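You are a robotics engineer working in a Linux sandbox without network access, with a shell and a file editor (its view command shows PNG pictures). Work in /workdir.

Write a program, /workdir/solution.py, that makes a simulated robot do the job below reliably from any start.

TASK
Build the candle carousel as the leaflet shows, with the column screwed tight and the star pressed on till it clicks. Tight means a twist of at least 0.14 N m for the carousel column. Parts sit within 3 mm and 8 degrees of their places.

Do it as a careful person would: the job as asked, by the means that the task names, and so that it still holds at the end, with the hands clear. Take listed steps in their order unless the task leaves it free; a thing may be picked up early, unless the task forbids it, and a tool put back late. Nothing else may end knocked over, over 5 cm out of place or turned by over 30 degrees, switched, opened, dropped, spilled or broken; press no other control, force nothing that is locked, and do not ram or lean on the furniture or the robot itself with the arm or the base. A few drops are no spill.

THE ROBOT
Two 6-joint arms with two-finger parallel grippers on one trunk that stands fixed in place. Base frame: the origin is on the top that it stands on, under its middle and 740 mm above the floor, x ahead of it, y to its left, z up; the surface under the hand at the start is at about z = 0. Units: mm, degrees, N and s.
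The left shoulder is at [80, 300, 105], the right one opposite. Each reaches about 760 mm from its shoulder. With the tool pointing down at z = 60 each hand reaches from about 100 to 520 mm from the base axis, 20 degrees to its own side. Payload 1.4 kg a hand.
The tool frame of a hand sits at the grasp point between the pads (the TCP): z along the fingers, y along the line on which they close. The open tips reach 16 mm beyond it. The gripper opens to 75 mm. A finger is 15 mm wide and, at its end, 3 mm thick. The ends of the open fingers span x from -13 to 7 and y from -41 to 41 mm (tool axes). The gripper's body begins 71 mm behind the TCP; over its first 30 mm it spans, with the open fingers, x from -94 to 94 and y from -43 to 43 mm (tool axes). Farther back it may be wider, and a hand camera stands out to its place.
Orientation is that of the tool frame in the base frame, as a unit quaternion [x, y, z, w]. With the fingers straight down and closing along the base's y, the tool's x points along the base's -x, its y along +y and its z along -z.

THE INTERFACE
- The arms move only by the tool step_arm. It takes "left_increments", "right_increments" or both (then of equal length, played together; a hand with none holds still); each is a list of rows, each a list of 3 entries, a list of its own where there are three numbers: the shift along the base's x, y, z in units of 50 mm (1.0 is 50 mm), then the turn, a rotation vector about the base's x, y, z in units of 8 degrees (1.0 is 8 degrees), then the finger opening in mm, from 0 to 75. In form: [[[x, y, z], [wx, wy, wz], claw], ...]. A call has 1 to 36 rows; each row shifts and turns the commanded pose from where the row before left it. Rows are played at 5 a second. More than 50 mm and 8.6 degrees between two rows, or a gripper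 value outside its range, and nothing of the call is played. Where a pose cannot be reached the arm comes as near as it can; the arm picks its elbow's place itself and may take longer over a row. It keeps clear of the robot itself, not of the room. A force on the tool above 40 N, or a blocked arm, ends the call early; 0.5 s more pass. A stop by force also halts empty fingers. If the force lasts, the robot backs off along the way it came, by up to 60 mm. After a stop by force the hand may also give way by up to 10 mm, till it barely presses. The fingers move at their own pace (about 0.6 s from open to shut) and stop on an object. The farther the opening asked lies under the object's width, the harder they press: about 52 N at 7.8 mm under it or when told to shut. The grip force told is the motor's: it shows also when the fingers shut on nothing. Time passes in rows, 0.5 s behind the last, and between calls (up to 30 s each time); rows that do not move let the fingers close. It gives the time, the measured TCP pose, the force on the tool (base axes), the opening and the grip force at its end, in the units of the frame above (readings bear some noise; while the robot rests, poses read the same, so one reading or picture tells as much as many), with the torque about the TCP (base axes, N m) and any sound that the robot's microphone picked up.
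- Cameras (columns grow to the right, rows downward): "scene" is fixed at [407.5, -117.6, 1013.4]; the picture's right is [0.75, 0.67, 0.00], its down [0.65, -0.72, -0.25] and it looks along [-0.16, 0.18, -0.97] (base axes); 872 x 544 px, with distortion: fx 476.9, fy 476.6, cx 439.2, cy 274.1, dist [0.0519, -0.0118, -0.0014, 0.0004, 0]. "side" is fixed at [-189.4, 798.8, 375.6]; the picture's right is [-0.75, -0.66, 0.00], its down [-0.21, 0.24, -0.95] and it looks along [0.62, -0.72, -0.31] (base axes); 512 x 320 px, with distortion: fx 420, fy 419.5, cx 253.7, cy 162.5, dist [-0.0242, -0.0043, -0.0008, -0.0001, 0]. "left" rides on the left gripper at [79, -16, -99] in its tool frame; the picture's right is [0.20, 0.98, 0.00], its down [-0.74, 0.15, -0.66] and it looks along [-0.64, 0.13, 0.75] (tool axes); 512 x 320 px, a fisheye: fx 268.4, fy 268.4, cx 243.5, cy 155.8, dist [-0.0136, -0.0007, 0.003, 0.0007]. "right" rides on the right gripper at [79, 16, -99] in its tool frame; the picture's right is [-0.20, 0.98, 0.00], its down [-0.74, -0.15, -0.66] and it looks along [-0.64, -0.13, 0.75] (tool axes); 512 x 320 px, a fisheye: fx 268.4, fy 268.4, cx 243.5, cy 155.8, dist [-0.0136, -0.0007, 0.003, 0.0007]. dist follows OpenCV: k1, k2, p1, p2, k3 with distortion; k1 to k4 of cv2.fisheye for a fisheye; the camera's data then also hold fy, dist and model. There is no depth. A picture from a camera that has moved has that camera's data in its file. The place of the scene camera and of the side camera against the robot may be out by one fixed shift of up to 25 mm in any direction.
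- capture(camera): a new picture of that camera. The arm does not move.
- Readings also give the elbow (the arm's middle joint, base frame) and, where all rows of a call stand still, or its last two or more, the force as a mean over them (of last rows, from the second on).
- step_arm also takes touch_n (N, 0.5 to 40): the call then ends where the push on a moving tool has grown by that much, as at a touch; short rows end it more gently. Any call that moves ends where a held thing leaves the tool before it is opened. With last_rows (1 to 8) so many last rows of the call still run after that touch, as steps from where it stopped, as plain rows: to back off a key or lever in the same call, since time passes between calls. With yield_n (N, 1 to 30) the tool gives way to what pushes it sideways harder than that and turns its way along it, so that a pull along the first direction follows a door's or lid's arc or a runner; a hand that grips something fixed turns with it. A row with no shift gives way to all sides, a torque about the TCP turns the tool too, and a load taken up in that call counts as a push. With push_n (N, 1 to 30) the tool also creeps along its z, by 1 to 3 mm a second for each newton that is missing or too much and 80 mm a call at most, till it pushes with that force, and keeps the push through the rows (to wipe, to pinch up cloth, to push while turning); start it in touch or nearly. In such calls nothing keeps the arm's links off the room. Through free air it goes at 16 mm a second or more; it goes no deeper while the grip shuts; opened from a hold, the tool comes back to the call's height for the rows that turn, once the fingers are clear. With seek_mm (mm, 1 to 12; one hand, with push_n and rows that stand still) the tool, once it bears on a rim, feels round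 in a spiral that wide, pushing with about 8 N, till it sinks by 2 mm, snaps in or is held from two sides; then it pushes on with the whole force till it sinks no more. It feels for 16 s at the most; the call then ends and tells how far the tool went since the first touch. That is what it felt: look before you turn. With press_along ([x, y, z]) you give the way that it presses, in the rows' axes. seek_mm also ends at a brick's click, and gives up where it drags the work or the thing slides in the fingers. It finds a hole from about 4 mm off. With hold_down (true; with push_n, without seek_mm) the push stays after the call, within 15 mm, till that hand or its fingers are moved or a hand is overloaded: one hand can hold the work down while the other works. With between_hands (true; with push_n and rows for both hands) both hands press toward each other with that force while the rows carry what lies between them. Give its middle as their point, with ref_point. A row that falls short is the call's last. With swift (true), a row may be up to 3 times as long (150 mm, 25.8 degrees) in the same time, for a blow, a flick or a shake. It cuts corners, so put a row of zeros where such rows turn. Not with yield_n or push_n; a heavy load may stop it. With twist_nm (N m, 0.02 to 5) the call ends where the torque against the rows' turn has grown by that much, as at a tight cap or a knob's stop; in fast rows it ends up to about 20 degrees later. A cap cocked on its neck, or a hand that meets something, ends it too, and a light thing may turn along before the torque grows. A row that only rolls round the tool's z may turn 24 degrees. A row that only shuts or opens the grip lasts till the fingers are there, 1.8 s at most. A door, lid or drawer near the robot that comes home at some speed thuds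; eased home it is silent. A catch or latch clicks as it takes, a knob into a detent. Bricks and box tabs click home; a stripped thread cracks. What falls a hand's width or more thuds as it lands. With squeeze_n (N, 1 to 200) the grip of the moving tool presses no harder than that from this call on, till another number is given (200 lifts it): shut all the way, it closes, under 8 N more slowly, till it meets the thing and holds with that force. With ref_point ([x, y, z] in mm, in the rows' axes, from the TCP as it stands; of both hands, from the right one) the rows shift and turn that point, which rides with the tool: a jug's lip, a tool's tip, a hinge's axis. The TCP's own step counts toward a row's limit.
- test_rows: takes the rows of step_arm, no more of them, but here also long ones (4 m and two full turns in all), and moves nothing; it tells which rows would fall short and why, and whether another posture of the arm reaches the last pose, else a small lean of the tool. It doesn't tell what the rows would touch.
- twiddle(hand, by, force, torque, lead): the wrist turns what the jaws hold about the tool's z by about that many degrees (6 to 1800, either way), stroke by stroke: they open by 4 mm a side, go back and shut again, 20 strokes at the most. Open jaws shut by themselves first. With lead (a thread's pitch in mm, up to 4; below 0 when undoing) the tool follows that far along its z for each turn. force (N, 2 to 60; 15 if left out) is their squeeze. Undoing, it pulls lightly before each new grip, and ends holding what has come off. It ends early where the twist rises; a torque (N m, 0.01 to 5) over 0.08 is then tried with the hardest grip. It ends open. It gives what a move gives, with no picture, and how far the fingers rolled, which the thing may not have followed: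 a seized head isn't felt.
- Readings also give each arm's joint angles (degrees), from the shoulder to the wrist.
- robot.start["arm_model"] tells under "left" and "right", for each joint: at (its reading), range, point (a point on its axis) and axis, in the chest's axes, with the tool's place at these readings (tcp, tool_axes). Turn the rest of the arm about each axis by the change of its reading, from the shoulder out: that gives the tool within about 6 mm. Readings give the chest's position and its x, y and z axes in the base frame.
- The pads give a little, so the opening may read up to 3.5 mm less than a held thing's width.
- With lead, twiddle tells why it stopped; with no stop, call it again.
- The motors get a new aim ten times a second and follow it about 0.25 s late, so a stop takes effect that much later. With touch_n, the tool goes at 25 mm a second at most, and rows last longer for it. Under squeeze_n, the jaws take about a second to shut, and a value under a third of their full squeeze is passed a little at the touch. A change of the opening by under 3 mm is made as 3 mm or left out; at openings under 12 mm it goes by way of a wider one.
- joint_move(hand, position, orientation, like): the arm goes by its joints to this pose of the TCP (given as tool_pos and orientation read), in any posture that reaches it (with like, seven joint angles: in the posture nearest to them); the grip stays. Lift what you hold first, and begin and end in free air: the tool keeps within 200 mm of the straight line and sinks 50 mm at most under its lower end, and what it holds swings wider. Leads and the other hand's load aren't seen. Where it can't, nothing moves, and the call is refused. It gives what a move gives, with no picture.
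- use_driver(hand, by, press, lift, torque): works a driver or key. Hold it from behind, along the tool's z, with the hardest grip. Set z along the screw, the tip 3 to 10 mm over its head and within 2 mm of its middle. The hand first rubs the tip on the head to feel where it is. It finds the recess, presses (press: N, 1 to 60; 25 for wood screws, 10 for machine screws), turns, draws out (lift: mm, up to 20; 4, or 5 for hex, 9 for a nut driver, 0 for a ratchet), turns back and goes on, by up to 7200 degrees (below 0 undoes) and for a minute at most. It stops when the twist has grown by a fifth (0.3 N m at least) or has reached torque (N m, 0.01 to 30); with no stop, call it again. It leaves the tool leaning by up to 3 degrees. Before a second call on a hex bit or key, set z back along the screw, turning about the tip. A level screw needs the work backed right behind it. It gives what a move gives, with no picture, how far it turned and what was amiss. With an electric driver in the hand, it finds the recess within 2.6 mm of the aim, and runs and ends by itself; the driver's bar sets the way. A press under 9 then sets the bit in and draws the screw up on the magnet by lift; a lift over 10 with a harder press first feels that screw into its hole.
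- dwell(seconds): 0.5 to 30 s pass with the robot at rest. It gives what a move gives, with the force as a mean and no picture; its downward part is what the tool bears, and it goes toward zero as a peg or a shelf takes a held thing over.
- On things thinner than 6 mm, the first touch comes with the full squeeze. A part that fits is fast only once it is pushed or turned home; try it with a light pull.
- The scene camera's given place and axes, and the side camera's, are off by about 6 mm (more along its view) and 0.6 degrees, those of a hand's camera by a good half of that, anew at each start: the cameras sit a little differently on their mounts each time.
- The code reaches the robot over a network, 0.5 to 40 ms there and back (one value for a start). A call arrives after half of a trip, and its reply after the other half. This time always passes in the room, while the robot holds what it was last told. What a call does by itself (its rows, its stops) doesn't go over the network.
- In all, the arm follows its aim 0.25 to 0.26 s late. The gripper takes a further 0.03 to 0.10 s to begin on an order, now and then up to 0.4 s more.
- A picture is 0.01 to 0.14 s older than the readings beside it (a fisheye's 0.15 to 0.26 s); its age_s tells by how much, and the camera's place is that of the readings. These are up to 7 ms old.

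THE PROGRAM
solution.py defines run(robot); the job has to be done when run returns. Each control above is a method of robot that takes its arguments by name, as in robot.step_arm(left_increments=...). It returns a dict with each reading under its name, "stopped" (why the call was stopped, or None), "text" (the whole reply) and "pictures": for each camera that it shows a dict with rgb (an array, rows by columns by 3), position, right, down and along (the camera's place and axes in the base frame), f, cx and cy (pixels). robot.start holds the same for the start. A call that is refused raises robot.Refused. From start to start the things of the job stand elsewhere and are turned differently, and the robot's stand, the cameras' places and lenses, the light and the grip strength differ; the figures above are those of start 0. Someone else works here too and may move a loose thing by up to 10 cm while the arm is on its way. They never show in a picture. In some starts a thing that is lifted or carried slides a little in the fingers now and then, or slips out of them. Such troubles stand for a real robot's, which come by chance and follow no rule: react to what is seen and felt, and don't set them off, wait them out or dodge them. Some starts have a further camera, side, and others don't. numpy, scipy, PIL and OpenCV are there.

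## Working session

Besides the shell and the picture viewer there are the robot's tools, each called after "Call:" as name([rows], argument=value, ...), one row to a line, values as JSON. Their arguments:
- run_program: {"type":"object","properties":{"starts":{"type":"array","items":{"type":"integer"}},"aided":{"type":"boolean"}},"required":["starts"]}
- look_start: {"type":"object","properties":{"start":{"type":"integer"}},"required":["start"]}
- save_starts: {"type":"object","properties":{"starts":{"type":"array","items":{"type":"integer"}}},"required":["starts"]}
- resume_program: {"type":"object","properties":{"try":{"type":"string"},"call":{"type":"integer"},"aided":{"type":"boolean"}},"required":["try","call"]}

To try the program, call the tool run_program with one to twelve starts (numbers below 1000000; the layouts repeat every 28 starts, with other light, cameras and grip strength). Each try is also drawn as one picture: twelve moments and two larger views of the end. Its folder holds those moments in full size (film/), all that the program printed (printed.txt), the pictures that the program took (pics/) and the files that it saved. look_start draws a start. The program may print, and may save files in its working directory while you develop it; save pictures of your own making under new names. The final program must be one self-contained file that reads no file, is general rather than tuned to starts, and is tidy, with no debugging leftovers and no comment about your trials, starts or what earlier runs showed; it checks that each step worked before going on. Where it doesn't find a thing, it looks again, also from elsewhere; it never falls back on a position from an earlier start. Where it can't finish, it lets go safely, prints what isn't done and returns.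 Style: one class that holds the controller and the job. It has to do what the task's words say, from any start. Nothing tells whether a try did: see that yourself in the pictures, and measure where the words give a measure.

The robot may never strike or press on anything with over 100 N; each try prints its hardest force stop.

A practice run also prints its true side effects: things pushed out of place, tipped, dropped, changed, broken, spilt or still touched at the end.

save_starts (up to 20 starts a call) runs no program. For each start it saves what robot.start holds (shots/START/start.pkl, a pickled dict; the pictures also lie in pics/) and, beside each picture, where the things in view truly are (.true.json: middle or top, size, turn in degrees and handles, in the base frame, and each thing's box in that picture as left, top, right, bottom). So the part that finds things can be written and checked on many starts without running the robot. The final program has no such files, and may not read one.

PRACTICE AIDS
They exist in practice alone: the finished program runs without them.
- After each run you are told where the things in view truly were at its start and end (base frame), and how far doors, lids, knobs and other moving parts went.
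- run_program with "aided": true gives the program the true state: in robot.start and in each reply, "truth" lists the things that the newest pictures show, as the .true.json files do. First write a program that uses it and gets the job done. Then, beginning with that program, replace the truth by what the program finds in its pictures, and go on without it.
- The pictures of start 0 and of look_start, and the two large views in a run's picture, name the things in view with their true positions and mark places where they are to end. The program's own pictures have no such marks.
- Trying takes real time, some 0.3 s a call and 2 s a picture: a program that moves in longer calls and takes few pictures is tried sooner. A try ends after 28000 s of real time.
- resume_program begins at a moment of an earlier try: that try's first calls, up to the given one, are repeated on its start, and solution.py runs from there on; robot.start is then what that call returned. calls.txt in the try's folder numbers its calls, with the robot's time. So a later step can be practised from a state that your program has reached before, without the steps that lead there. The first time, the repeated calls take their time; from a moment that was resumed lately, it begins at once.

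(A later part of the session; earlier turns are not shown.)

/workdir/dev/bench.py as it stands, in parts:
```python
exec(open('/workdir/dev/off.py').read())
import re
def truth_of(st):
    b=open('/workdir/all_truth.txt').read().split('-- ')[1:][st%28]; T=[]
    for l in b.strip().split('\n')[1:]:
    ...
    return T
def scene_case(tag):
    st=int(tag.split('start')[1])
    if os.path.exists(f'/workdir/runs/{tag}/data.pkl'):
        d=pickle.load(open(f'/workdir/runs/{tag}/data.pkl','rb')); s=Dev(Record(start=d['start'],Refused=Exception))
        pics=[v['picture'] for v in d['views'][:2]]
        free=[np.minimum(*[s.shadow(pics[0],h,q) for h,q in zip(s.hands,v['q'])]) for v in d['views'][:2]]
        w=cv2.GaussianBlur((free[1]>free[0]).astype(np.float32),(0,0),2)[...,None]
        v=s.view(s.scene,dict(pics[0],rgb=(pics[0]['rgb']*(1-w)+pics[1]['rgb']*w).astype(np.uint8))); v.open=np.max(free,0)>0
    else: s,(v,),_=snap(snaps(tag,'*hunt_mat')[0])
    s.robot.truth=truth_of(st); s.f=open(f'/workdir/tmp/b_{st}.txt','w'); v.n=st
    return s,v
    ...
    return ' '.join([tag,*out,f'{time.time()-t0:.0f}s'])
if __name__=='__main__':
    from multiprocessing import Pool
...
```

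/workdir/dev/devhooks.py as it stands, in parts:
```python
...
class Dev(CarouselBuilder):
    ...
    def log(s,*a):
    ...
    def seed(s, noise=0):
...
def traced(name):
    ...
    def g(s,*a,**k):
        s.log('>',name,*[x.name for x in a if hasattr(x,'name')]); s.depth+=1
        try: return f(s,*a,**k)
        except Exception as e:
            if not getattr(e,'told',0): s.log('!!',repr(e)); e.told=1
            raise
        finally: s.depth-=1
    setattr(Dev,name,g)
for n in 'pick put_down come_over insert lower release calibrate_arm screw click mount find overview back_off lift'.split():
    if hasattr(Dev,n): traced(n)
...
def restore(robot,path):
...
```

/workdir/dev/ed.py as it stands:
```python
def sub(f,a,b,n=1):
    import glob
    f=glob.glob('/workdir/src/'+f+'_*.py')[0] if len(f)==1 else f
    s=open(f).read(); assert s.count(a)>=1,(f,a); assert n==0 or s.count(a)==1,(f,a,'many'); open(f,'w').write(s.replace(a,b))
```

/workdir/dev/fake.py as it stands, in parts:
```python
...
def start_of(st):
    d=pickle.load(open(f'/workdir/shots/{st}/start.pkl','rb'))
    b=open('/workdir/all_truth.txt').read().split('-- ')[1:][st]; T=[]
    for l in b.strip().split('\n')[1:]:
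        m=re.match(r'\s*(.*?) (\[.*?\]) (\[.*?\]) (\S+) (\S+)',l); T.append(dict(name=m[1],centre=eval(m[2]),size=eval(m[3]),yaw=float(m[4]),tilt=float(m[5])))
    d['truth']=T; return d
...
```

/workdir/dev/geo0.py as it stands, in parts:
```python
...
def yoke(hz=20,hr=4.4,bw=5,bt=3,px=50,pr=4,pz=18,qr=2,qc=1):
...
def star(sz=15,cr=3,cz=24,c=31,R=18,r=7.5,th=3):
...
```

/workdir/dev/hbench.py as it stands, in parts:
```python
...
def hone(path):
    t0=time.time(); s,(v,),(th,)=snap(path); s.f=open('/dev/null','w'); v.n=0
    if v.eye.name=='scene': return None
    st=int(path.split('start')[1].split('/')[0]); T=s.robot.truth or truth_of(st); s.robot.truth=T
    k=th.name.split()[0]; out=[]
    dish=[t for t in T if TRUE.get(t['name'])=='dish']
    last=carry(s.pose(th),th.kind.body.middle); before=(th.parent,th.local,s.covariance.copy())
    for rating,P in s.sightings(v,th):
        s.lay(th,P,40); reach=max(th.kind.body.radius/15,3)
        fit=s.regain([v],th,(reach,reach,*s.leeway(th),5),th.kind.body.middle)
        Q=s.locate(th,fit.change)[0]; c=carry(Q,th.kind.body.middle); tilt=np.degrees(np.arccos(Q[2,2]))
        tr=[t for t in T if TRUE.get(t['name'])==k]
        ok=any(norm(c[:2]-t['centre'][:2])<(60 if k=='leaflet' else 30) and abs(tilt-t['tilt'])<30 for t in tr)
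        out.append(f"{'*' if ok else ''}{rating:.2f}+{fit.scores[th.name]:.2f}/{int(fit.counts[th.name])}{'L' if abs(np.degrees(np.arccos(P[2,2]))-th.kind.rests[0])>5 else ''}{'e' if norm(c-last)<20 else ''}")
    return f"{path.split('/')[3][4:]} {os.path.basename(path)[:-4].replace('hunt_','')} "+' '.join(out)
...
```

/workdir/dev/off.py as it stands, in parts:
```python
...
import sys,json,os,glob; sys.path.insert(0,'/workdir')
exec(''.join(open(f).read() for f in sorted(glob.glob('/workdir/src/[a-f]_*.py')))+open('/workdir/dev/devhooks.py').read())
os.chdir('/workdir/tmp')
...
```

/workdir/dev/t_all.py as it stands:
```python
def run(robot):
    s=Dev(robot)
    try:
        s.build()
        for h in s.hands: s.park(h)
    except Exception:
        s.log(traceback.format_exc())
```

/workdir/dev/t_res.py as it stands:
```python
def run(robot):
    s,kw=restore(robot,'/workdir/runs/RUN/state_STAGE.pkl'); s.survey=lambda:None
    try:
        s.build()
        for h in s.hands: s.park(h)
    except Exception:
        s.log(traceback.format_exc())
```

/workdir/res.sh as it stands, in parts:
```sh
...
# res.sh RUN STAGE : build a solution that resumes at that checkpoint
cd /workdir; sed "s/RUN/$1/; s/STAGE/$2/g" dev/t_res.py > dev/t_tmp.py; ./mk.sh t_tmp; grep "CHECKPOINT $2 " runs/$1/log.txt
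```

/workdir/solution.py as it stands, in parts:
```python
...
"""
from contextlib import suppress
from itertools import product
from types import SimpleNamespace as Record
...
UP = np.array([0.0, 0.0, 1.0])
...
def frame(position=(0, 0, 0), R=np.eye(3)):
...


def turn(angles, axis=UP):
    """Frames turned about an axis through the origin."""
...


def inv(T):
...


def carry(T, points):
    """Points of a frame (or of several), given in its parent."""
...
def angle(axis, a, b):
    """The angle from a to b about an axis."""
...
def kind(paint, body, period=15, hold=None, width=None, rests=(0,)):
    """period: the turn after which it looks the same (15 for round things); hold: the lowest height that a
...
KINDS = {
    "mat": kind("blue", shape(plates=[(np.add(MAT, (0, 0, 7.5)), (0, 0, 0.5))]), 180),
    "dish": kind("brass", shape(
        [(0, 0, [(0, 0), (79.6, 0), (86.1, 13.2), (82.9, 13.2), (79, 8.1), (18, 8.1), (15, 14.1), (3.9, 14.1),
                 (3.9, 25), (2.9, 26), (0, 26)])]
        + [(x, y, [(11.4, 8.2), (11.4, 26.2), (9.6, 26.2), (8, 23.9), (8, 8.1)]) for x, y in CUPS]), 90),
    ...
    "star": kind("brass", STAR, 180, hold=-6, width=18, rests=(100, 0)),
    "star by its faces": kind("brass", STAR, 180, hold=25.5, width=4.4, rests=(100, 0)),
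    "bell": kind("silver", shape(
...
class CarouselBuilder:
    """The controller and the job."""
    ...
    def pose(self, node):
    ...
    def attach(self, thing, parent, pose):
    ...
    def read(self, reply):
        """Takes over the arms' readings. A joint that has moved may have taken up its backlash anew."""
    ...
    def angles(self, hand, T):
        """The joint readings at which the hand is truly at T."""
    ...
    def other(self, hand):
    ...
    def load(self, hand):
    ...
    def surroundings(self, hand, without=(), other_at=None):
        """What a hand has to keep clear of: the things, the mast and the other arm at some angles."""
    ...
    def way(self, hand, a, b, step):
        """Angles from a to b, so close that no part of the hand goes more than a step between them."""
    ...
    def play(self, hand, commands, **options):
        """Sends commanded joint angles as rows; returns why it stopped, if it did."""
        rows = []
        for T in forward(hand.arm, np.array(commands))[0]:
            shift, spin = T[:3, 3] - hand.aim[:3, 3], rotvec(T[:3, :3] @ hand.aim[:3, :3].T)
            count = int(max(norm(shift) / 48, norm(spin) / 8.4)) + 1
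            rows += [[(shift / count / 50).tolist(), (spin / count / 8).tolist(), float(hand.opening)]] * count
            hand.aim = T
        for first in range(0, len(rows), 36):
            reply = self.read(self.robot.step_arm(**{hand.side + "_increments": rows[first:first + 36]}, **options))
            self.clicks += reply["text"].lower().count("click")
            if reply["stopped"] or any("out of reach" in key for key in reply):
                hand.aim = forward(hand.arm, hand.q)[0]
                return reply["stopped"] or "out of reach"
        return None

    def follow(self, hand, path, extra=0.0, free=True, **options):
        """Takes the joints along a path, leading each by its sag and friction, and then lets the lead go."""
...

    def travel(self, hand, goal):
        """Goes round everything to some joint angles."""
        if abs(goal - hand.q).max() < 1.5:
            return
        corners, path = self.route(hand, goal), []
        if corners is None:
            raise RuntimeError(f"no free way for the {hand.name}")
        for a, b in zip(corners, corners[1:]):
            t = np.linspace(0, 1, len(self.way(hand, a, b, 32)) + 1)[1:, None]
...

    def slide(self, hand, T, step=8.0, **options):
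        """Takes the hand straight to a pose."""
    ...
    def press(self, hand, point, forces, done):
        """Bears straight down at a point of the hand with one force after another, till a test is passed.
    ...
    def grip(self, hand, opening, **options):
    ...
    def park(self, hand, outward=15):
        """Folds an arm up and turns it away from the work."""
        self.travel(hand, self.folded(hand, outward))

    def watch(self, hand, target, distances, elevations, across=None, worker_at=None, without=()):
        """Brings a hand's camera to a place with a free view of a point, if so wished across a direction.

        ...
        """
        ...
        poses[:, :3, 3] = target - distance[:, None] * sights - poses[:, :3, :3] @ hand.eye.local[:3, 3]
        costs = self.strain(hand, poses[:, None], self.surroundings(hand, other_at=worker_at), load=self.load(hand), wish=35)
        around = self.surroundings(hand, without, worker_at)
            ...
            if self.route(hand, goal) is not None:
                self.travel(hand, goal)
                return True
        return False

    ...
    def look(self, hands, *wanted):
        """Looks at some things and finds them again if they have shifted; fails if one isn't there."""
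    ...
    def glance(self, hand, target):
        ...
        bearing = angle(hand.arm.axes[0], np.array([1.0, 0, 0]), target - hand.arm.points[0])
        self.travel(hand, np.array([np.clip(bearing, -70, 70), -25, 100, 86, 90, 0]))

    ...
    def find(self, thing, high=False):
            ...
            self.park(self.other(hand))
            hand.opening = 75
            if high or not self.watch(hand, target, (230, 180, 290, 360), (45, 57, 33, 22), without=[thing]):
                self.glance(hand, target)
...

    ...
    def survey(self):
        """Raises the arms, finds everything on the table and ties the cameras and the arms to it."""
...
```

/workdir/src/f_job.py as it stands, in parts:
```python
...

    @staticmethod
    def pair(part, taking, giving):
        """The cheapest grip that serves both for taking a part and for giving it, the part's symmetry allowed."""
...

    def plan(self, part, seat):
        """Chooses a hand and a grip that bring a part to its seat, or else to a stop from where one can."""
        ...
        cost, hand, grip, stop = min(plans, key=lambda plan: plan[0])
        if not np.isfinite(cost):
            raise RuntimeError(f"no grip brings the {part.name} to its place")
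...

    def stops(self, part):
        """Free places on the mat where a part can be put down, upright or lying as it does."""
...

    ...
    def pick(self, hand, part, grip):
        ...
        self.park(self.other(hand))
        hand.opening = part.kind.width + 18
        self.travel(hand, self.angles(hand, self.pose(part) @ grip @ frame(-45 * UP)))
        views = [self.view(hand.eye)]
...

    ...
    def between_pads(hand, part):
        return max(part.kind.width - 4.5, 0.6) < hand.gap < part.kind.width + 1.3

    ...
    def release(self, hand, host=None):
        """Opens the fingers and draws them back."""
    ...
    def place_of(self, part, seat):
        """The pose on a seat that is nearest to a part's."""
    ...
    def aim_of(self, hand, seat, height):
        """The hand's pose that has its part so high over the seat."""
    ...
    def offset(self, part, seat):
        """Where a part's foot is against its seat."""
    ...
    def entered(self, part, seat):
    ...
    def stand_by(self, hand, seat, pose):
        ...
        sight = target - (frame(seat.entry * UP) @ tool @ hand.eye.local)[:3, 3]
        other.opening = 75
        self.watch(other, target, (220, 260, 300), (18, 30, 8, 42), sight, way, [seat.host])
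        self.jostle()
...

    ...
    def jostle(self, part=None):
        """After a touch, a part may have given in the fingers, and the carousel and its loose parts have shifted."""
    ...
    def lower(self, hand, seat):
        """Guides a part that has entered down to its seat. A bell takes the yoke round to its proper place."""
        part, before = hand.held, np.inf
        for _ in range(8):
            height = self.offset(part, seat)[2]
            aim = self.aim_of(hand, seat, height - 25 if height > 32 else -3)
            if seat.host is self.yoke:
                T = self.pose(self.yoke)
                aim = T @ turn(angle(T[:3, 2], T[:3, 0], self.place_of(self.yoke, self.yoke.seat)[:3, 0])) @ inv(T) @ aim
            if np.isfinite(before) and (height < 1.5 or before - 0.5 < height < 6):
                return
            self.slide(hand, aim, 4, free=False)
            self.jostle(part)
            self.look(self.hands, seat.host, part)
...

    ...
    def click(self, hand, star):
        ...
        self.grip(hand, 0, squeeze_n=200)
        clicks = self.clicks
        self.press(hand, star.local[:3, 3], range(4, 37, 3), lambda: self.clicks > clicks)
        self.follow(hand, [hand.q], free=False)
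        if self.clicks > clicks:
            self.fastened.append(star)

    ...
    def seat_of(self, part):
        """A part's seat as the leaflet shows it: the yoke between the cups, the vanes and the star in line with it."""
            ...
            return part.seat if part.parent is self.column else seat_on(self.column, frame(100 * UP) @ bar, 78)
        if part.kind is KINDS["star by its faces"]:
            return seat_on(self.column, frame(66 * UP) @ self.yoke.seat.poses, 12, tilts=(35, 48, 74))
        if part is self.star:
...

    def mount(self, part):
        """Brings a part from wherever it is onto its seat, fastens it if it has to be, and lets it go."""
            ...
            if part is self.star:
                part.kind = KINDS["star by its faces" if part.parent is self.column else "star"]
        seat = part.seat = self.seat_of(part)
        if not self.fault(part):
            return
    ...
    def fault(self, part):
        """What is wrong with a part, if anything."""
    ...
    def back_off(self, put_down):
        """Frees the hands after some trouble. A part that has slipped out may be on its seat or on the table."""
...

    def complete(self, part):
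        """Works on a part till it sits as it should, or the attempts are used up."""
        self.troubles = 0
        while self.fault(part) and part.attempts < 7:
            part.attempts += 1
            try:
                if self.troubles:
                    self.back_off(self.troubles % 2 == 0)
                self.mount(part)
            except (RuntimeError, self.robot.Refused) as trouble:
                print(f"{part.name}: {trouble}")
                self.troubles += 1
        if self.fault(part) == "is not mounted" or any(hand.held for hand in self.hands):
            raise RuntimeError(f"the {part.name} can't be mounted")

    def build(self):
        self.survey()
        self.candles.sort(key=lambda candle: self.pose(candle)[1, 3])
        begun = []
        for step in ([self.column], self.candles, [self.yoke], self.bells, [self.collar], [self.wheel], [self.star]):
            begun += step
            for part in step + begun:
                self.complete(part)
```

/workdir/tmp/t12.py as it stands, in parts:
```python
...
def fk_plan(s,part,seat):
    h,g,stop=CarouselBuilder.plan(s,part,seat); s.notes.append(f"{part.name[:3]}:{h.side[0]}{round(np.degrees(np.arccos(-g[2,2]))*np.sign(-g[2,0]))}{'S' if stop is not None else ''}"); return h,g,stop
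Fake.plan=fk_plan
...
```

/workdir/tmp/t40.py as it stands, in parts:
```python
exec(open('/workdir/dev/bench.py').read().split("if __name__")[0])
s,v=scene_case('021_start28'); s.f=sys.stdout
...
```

```bash
cd /workdir && python - <<'E'
exec(open('dev/ed.py').read())
sub('d','''self.clicks += reply["text"].lower().count("click")''','''self.clicks += len(re.findall("heard.*(click|snap)", reply["text"]))''')
sub('a','from contextlib import suppress\n','import re\nfrom contextlib import suppress\n')
sub('b','hold=25.5, width=4.4','hold=25.5, width=6')
sub('f','return max(part.kind.width - 4.5, 0.6) < hand.gap < part.kind.width + 1.3','return -4.5 < hand.gap - part.kind.width < 1.3')
sub('f','frame(66 * UP) @ self.yoke.seat.poses, 12,','frame(68.5 * UP) @ self.yoke.seat.poses, 9.5,')
sub('f','''        clicks = self.clicks
        self.press(hand, star.local[:3, 3], range(4, 37, 3), lambda: self.clicks > clicks)
        self.follow(hand, [hand.q], free=False)
        if self.clicks > clicks:
''','''        self.press(hand, star.local[:3, 3], range(4, 37, 3), lambda: self.clicks)
        self.follow(hand, [hand.q], free=False)
        if self.clicks:
''')
sub('f','''                part.kind = KINDS["star by its faces" if part.parent is self.column else "star"]
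''','''                part.kind = KINDS["star by its faces" if part.parent is self.column else "star"]
                self.clicks *= part.parent is self.column
''')
# yaw-true lowering
sub('f','''        part, before = hand.held, np.inf
        for _ in range(8):
            height = self.offset(part, seat)[2]
            aim = self.aim_of(hand, seat, height - 25 if height > 32 else -3)
            if seat.host is self.yoke:
                T = self.pose(self.yoke)
                aim = T @ turn(angle(T[:3, 2], T[:3, 0], self.place_of(self.yoke, self.yoke.seat)[:3, 0])) @ inv(T) @ aim
            if np.isfinite(before) and (height < 1.5 or before - 0.5 < height < 6):
                return
''','''        part, before = hand.held, np.inf
        turning = self.yoke if seat.host is self.yoke else part
        for _ in range(9):
            height, T = self.offset(part, seat)[2], self.pose(turning)
            twist = angle(T[:3, 2], T[:3, 0], self.place_of(turning, turning.seat)[:3, 0])
            aim = self.aim_of(hand, seat, height - 25 if height > 32 else -3)
            if turning is not part:
                aim = T @ turn(twist) @ inv(T) @ aim
            if np.isfinite(before) and (height < 1.5 or before - 0.5 < height < 6) and abs(twist) < 2:
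                return
''')
# fingers open only in free air
sub('d','''    def travel(self, hand, goal):
        """Goes round everything to some joint angles."""
        if abs(goal - hand.q).max() < 1.5:
            return
''','''    def travel(self, hand, goal):
        """Goes round everything to some joint angles."""
        if abs(goal - hand.q).max() < 1.5:
            return
''')
sub('d','''    @staticmethod
    def folded(''','''    def stand_off(self, hand, goal):
        """Goes to some joint angles in free air; empty fingers then open wide, out of the camera's way."""
        self.travel(hand, goal)
        if not hand.held and hand.opening < 75:
            self.grip(hand, 75)

    @staticmethod
    def folded(''')
sub('d','        self.travel(hand, self.folded(hand, outward))','        self.stand_off(hand, self.folded(hand, outward))')
sub('d','''                self.travel(hand, goal)
                return True''','''                self.stand_off(hand, goal)
                return True''')
sub('d','self.surroundings(hand, other_at=worker_at), load=self.load(hand), wish=35)','self.surroundings(hand, other_at=worker_at), 75, wish=35)')
sub('e','''        self.travel(hand, np.array([np.clip(bearing''','''        self.stand_off(hand, np.array([np.clip(bearing''')
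sub('e','''            hand.opening = 75
''','')
sub('f','''        other.opening = 75
''','')
sub('f','''        hand.opening = part.kind.width + 18
''','''        self.grip(hand, part.kind.width + 18)
''')
a=open('src/f_job.py').read(); i=a.index('    def complete(')
a=a[:i]+'''    def complete(self, part):
        """Works on a part till it sits as it should, or the attempts are used up."""
        self.troubles = 0
        while self.fault(part) and part.attempts < 9:
            part.attempts += 1
            try:
                if self.troubles:
                    self.back_off(self.troubles % 2 == 0)
                self.mount(part)
            except Exception as trouble:
                print(f"{part.name}: {trouble}")
                self.troubles += 1
        if self.fault(part) == "is not mounted" or any(hand.held for hand in self.hands):
            raise RuntimeError(f"the {part.name} can't be mounted")

    def inspect(self, parts):
        """Looks the carousel over from both sides."""
        for hand in self.hands:
            self.park(self.other(hand))
            if self.watch(hand, carry(self.pose(self.column), 90 * UP), (330, 380, 280), (22, 32, 12), without=parts):
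                self.jostle()
                with suppress(RuntimeError):
                    self.look([hand], self.dish, *parts[::-1])

    def build(self):
        """Takes the leaflet's steps in their order, and puts right what a later step has upset."""
        self.survey()
        self.candles.sort(key=lambda candle: self.pose(candle)[1, 3])
        begun = []
        for step in ([self.column], self.candles, [self.yoke], self.bells, [self.collar], [self.wheel], [self.star]):
            begun += step
            for part in step + begun:
                self.complete(part)
            if begun[-1] in (self.bells[-1], self.star):
                self.inspect(begun)
                for part in begun:
                    self.complete(part)

    def let_go(self, hand):
        """Leaves what a hand still holds on its seat or on the mat, and folds the arm away."""
        with suppress(Exception):
            self.back_off(True)
        with suppress(Exception):
            if hand.held:
                seat = hand.held.seat
                if not self.entered(hand.held, seat):
                    lowest = carry(self.pose(hand.held), hand.held.kind.body.skin)[:, 2].min()
                    self.slide(hand, frame((4 - lowest) * UP) @ self.pose(hand), free=False, touch_n=8)
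                self.release(hand, seat.host if self.entered(hand.held, seat) else None)
        with suppress(Exception):
            self.park(hand)

    def run(self):
        try:
            self.build()
        except Exception as trouble:
            print(f"Stopped: {trouble}")
        for hand in self.hands:
            self.let_go(hand)
        faults = [f"the {part.name} {self.fault(part)}" for part in self.things if part.kind.hold and self.fault(part)]
        print("Not done: " + ", ".join(faults) if faults else "The carousel is built.")


def run(robot):
    CarouselBuilder(robot).run()
'''
open('src/f_job.py','w').write(a)
open('dev/t_all.py','w').write('''def run(robot):
    s=Dev(robot); s.run()
    s.log('END',[(t.name,s.fault(t)) for t in s.things if t.kind.hold and s.fault(t)])
''')
open('dev/t_res.py','w').write('''def run(robot):
    s,kw=restore(robot,'/workdir/runs/RUN/state_STAGE.pkl'); s.survey=lambda:None; s.run()
''')
sub('dev/devhooks.py',"s.log('!!',repr(e)); e.told=1","s.log('!!',repr(e),'' if isinstance(e,RuntimeError) else traceback.format_exc()[-900:]); e.told=1")
sub('dev/devhooks.py',"back_off lift'","back_off lift inspect survey'")
E
cat > final.sh <<'E'
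#!/bin/bash
cd /workdir; cat src/[a-f]_*.py > solution.py; python -m py_compile solution.py
E
chmod +x final.sh; ./final.sh
cat > dev/plans.py <<'E'
exec(open('/workdir/dev/bench.py').read().split("def scene_case")[0])
def one(st):
    start=pickle.load(open(f'/workdir/shots/{st}/start.pkl','rb')); start['truth']=truth_of(st)
    s=Dev(Record(start=start,Refused=Exception)); s.f=open('/dev/null','w'); s.seed(); out=[]
    for h in s.hands: h.q=s.folded(h)
    s.candles.sort(key=lambda c:s.pose(c)[1,3])
    for p in [s.column,*s.candles,s.yoke,*s.bells,s.collar,s.wheel,s.star,s.star]:
        if p is s.star and p.parent: p.kind=KINDS['star by its faces']
        seat=p.seat=s.seat_of(p); t=p.name[:3]+':'
        try:
            for _ in range(4):
                h,g,stop=s.plan(p,seat); t+=f"{h.side[0]}{round(np.degrees(np.arccos(-g[2,2]))*np.sign(-g[2,0]))}"+('>' if stop is not None else '')
                if stop is None: break
                s.attach(p,None,stop)
            if s.cost>7: t+=f'({s.cost:.0f})'
        except RuntimeError as e: t+='FAIL'
        s.attach(p,seat.host,s.pose(seat.host)@seat.poses[0])
        if p is s.column: p.local=frame(14.3*UP)
        out.append(t)
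    return f'{st} '+' '.join(out)
import inspect
src=open('/workdir/src/f_job.py').read(); i=src.index('    def plan('); j=src.index('    def stops(')
exec('class X:\n'+src[i:j].replace('        if not np.isfinite(cost):','        self.cost=cost\n        if not np.isfinite(cost):')); CarouselBuilder.plan=X.plan
if __name__=='__main__':
    from multiprocessing import Pool
    with Pool(2) as p:
        for r in p.imap(one,[int(a) for a in sys.argv[1:]] or range(28)): print(r,flush=True)
E
time python dev/plans.py
```

```text
0 col:r50 can:r42 can:l10 can:l10 can:l28 yok:l35 bel:l35 bel:r28 col:l28 whe:r42 sta:l-78>r82 sta:r50
1 col:l50 can:r42 can:l10 can:r42 can:l28 yok:l42 bel:r28 bel:r28 col:l35 whe:r35 sta:l90 sta:r50
2 col:r50 can:r42 can:l10 can:l10 can:l28 yok:l28 bel:r28 bel:l35 col:l28 whe:l42 sta:l82 sta:r50
3 col:l50 can:r35 can:l20 can:r28 can:l28 yok:l50>l35 bel:r20 bel:r20 col:r42 whe:r35 sta:l82(8) sta:r50
4 col:l50 can:r42 can:r35 can:l10 can:l28 yok:l35 bel:l28 bel:r28 col:l35 whe:r35 sta:l82 sta:l50
5 col:r50 can:r50 can:l10 can:l28 can:l28 yok:l35 bel:r28 bel:l42 col:l35 whe:l42 sta:l-78>r82(7) sta:r50
6 col:l50 can:r42 can:r35 can:l10 can:l28 yok:l35 bel:l42 bel:r28 col:r35 whe:r28 sta:l82 sta:l58
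7 col:l50 can:r42 can:r28 can:l10 can:r42 yok:l42 bel:r28 bel:l35 col:l28 whe:r28 sta:l90 sta:r50
8 col:l50 can:r42 can:l10 can:r28 can:r42 yok:l28 bel:r20 bel:l35 col:r50 whe:r35 sta:l82 sta:r50
9 col:r50 can:r58 can:l10 can:l10 can:l28 yok:l28 bel:l42 bel:l28 col:l28 whe:l42 sta:l82 sta:r50
10 col:l50 can:r42 can:r28 can:l10 can:l28 yok:l35 bel:r28 bel:l50 col:r42 whe:r35 sta:l90>l82 sta:r50
11 col:r50 can:r42 can:l10 can:l28 can:l28 yok:FAIL bel:l35 bel:r28 col:l35 whe:r42 sta:FAIL sta:r50
12 col:r50 can:r42 can:l10 can:l10 can:l28 yok:l28 bel:l35 bel:l42 col:l28 whe:l42 sta:l90>l82 sta:r50
13 col:r50 can:r42 can:l10 can:l10 can:l28 yok:l35 bel:l35 bel:l35 col:l28 whe:r42 sta:l82 sta:r50
14 col:l50 can:r42 can:r35 can:l10 can:l28 yok:r28 bel:l28 bel:l35 col:l35 whe:r35 sta:l82 sta:r50
15 col:r50 can:r50 can:l10 can:l10 can:l28 yok:l35 bel:l28 bel:l42 col:l28 whe:l42 sta:l82(7) sta:r50
16 col:r50 can:r42 can:l10 can:l10 can:l28 yok:l35 bel:l35 bel:l42 col:l35 whe:l42 sta:l82 sta:r50
17 col:l50 can:r42 can:r35 can:l10 can:l28 yok:r28 bel:r28 bel:r28 col:l35 whe:r35 sta:l-66>r82 sta:l50
18 col:l50 can:r42 can:l10 can:r42 can:l28 yok:l35 bel:r28 bel:r35 col:l35 whe:r35 sta:l-90>l82 sta:r50
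19 col:r50 can:l10 can:l10 can:l10 can:l28 yok:l28 bel:l35 bel:r35 col:l35 whe:l35 sta:l82 sta:r58
20 col:r50 can:r50 can:l10 can:l10 can:l28 yok:l28 bel:l35 bel:r35 col:l28 whe:l42 sta:l82 sta:r50
21 col:l50 can:r42 can:r35 can:l10 can:l28 yok:l35 bel:l35 bel:r28 col:l35 whe:r35 sta:l82(7) sta:r50
22 col:r50 can:r42 can:l10 can:l10 can:l28 yok:l35 bel:l42 bel:l50 col:l28 whe:l35 sta:l90>l82 sta:r50
23 col:l50 can:r42 can:r35 can:l10 can:l28 yok:l35 bel:l50 bel:r28 col:l35 whe:r35 sta:l90 sta:r50
24 col:r50 can:r42 can:l10 can:l28 can:l28 yok:l35 bel:l35 bel:r35 col:l28 whe:l50 sta:FAIL sta:r50
25 col:r50 can:r58 can:l10 can:l10 can:l28 yok:l28 bel:l42 bel:l35 col:l35 whe:l42 sta:l-90>l82 sta:r50
26 col:r50 can:r42 can:r50 can:l10 can:l28 yok:l42 bel:l42 bel:l20 col:l28 whe:r42 sta:l90>r90 sta:r58
27 col:l50 can:r42 can:r35 can:l28 can:l28 yok:l35 bel:l35 bel:r28 col:l28 whe:r35 sta:l-90>l82 sta:r50
real	1m34.458s
user	2m11.716s
sys	0m2.993s
```

```bash
cd /workdir; ls; wc -l src/*.py solution.py
```

```text
__pycache__
all_truth.txt
dev
final.sh
lg.sh
mk.sh
ov.sh
pics
res.sh
runs
shots
solution.py
src
start0
tmp
   354 src/a_geometry.py
   135 src/b_parts.py
   255 src/c_see.py
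   284 src/d_move.py
   250 src/e_find.py
   499 src/f_job.py
  1777 solution.py
  3554 total
```

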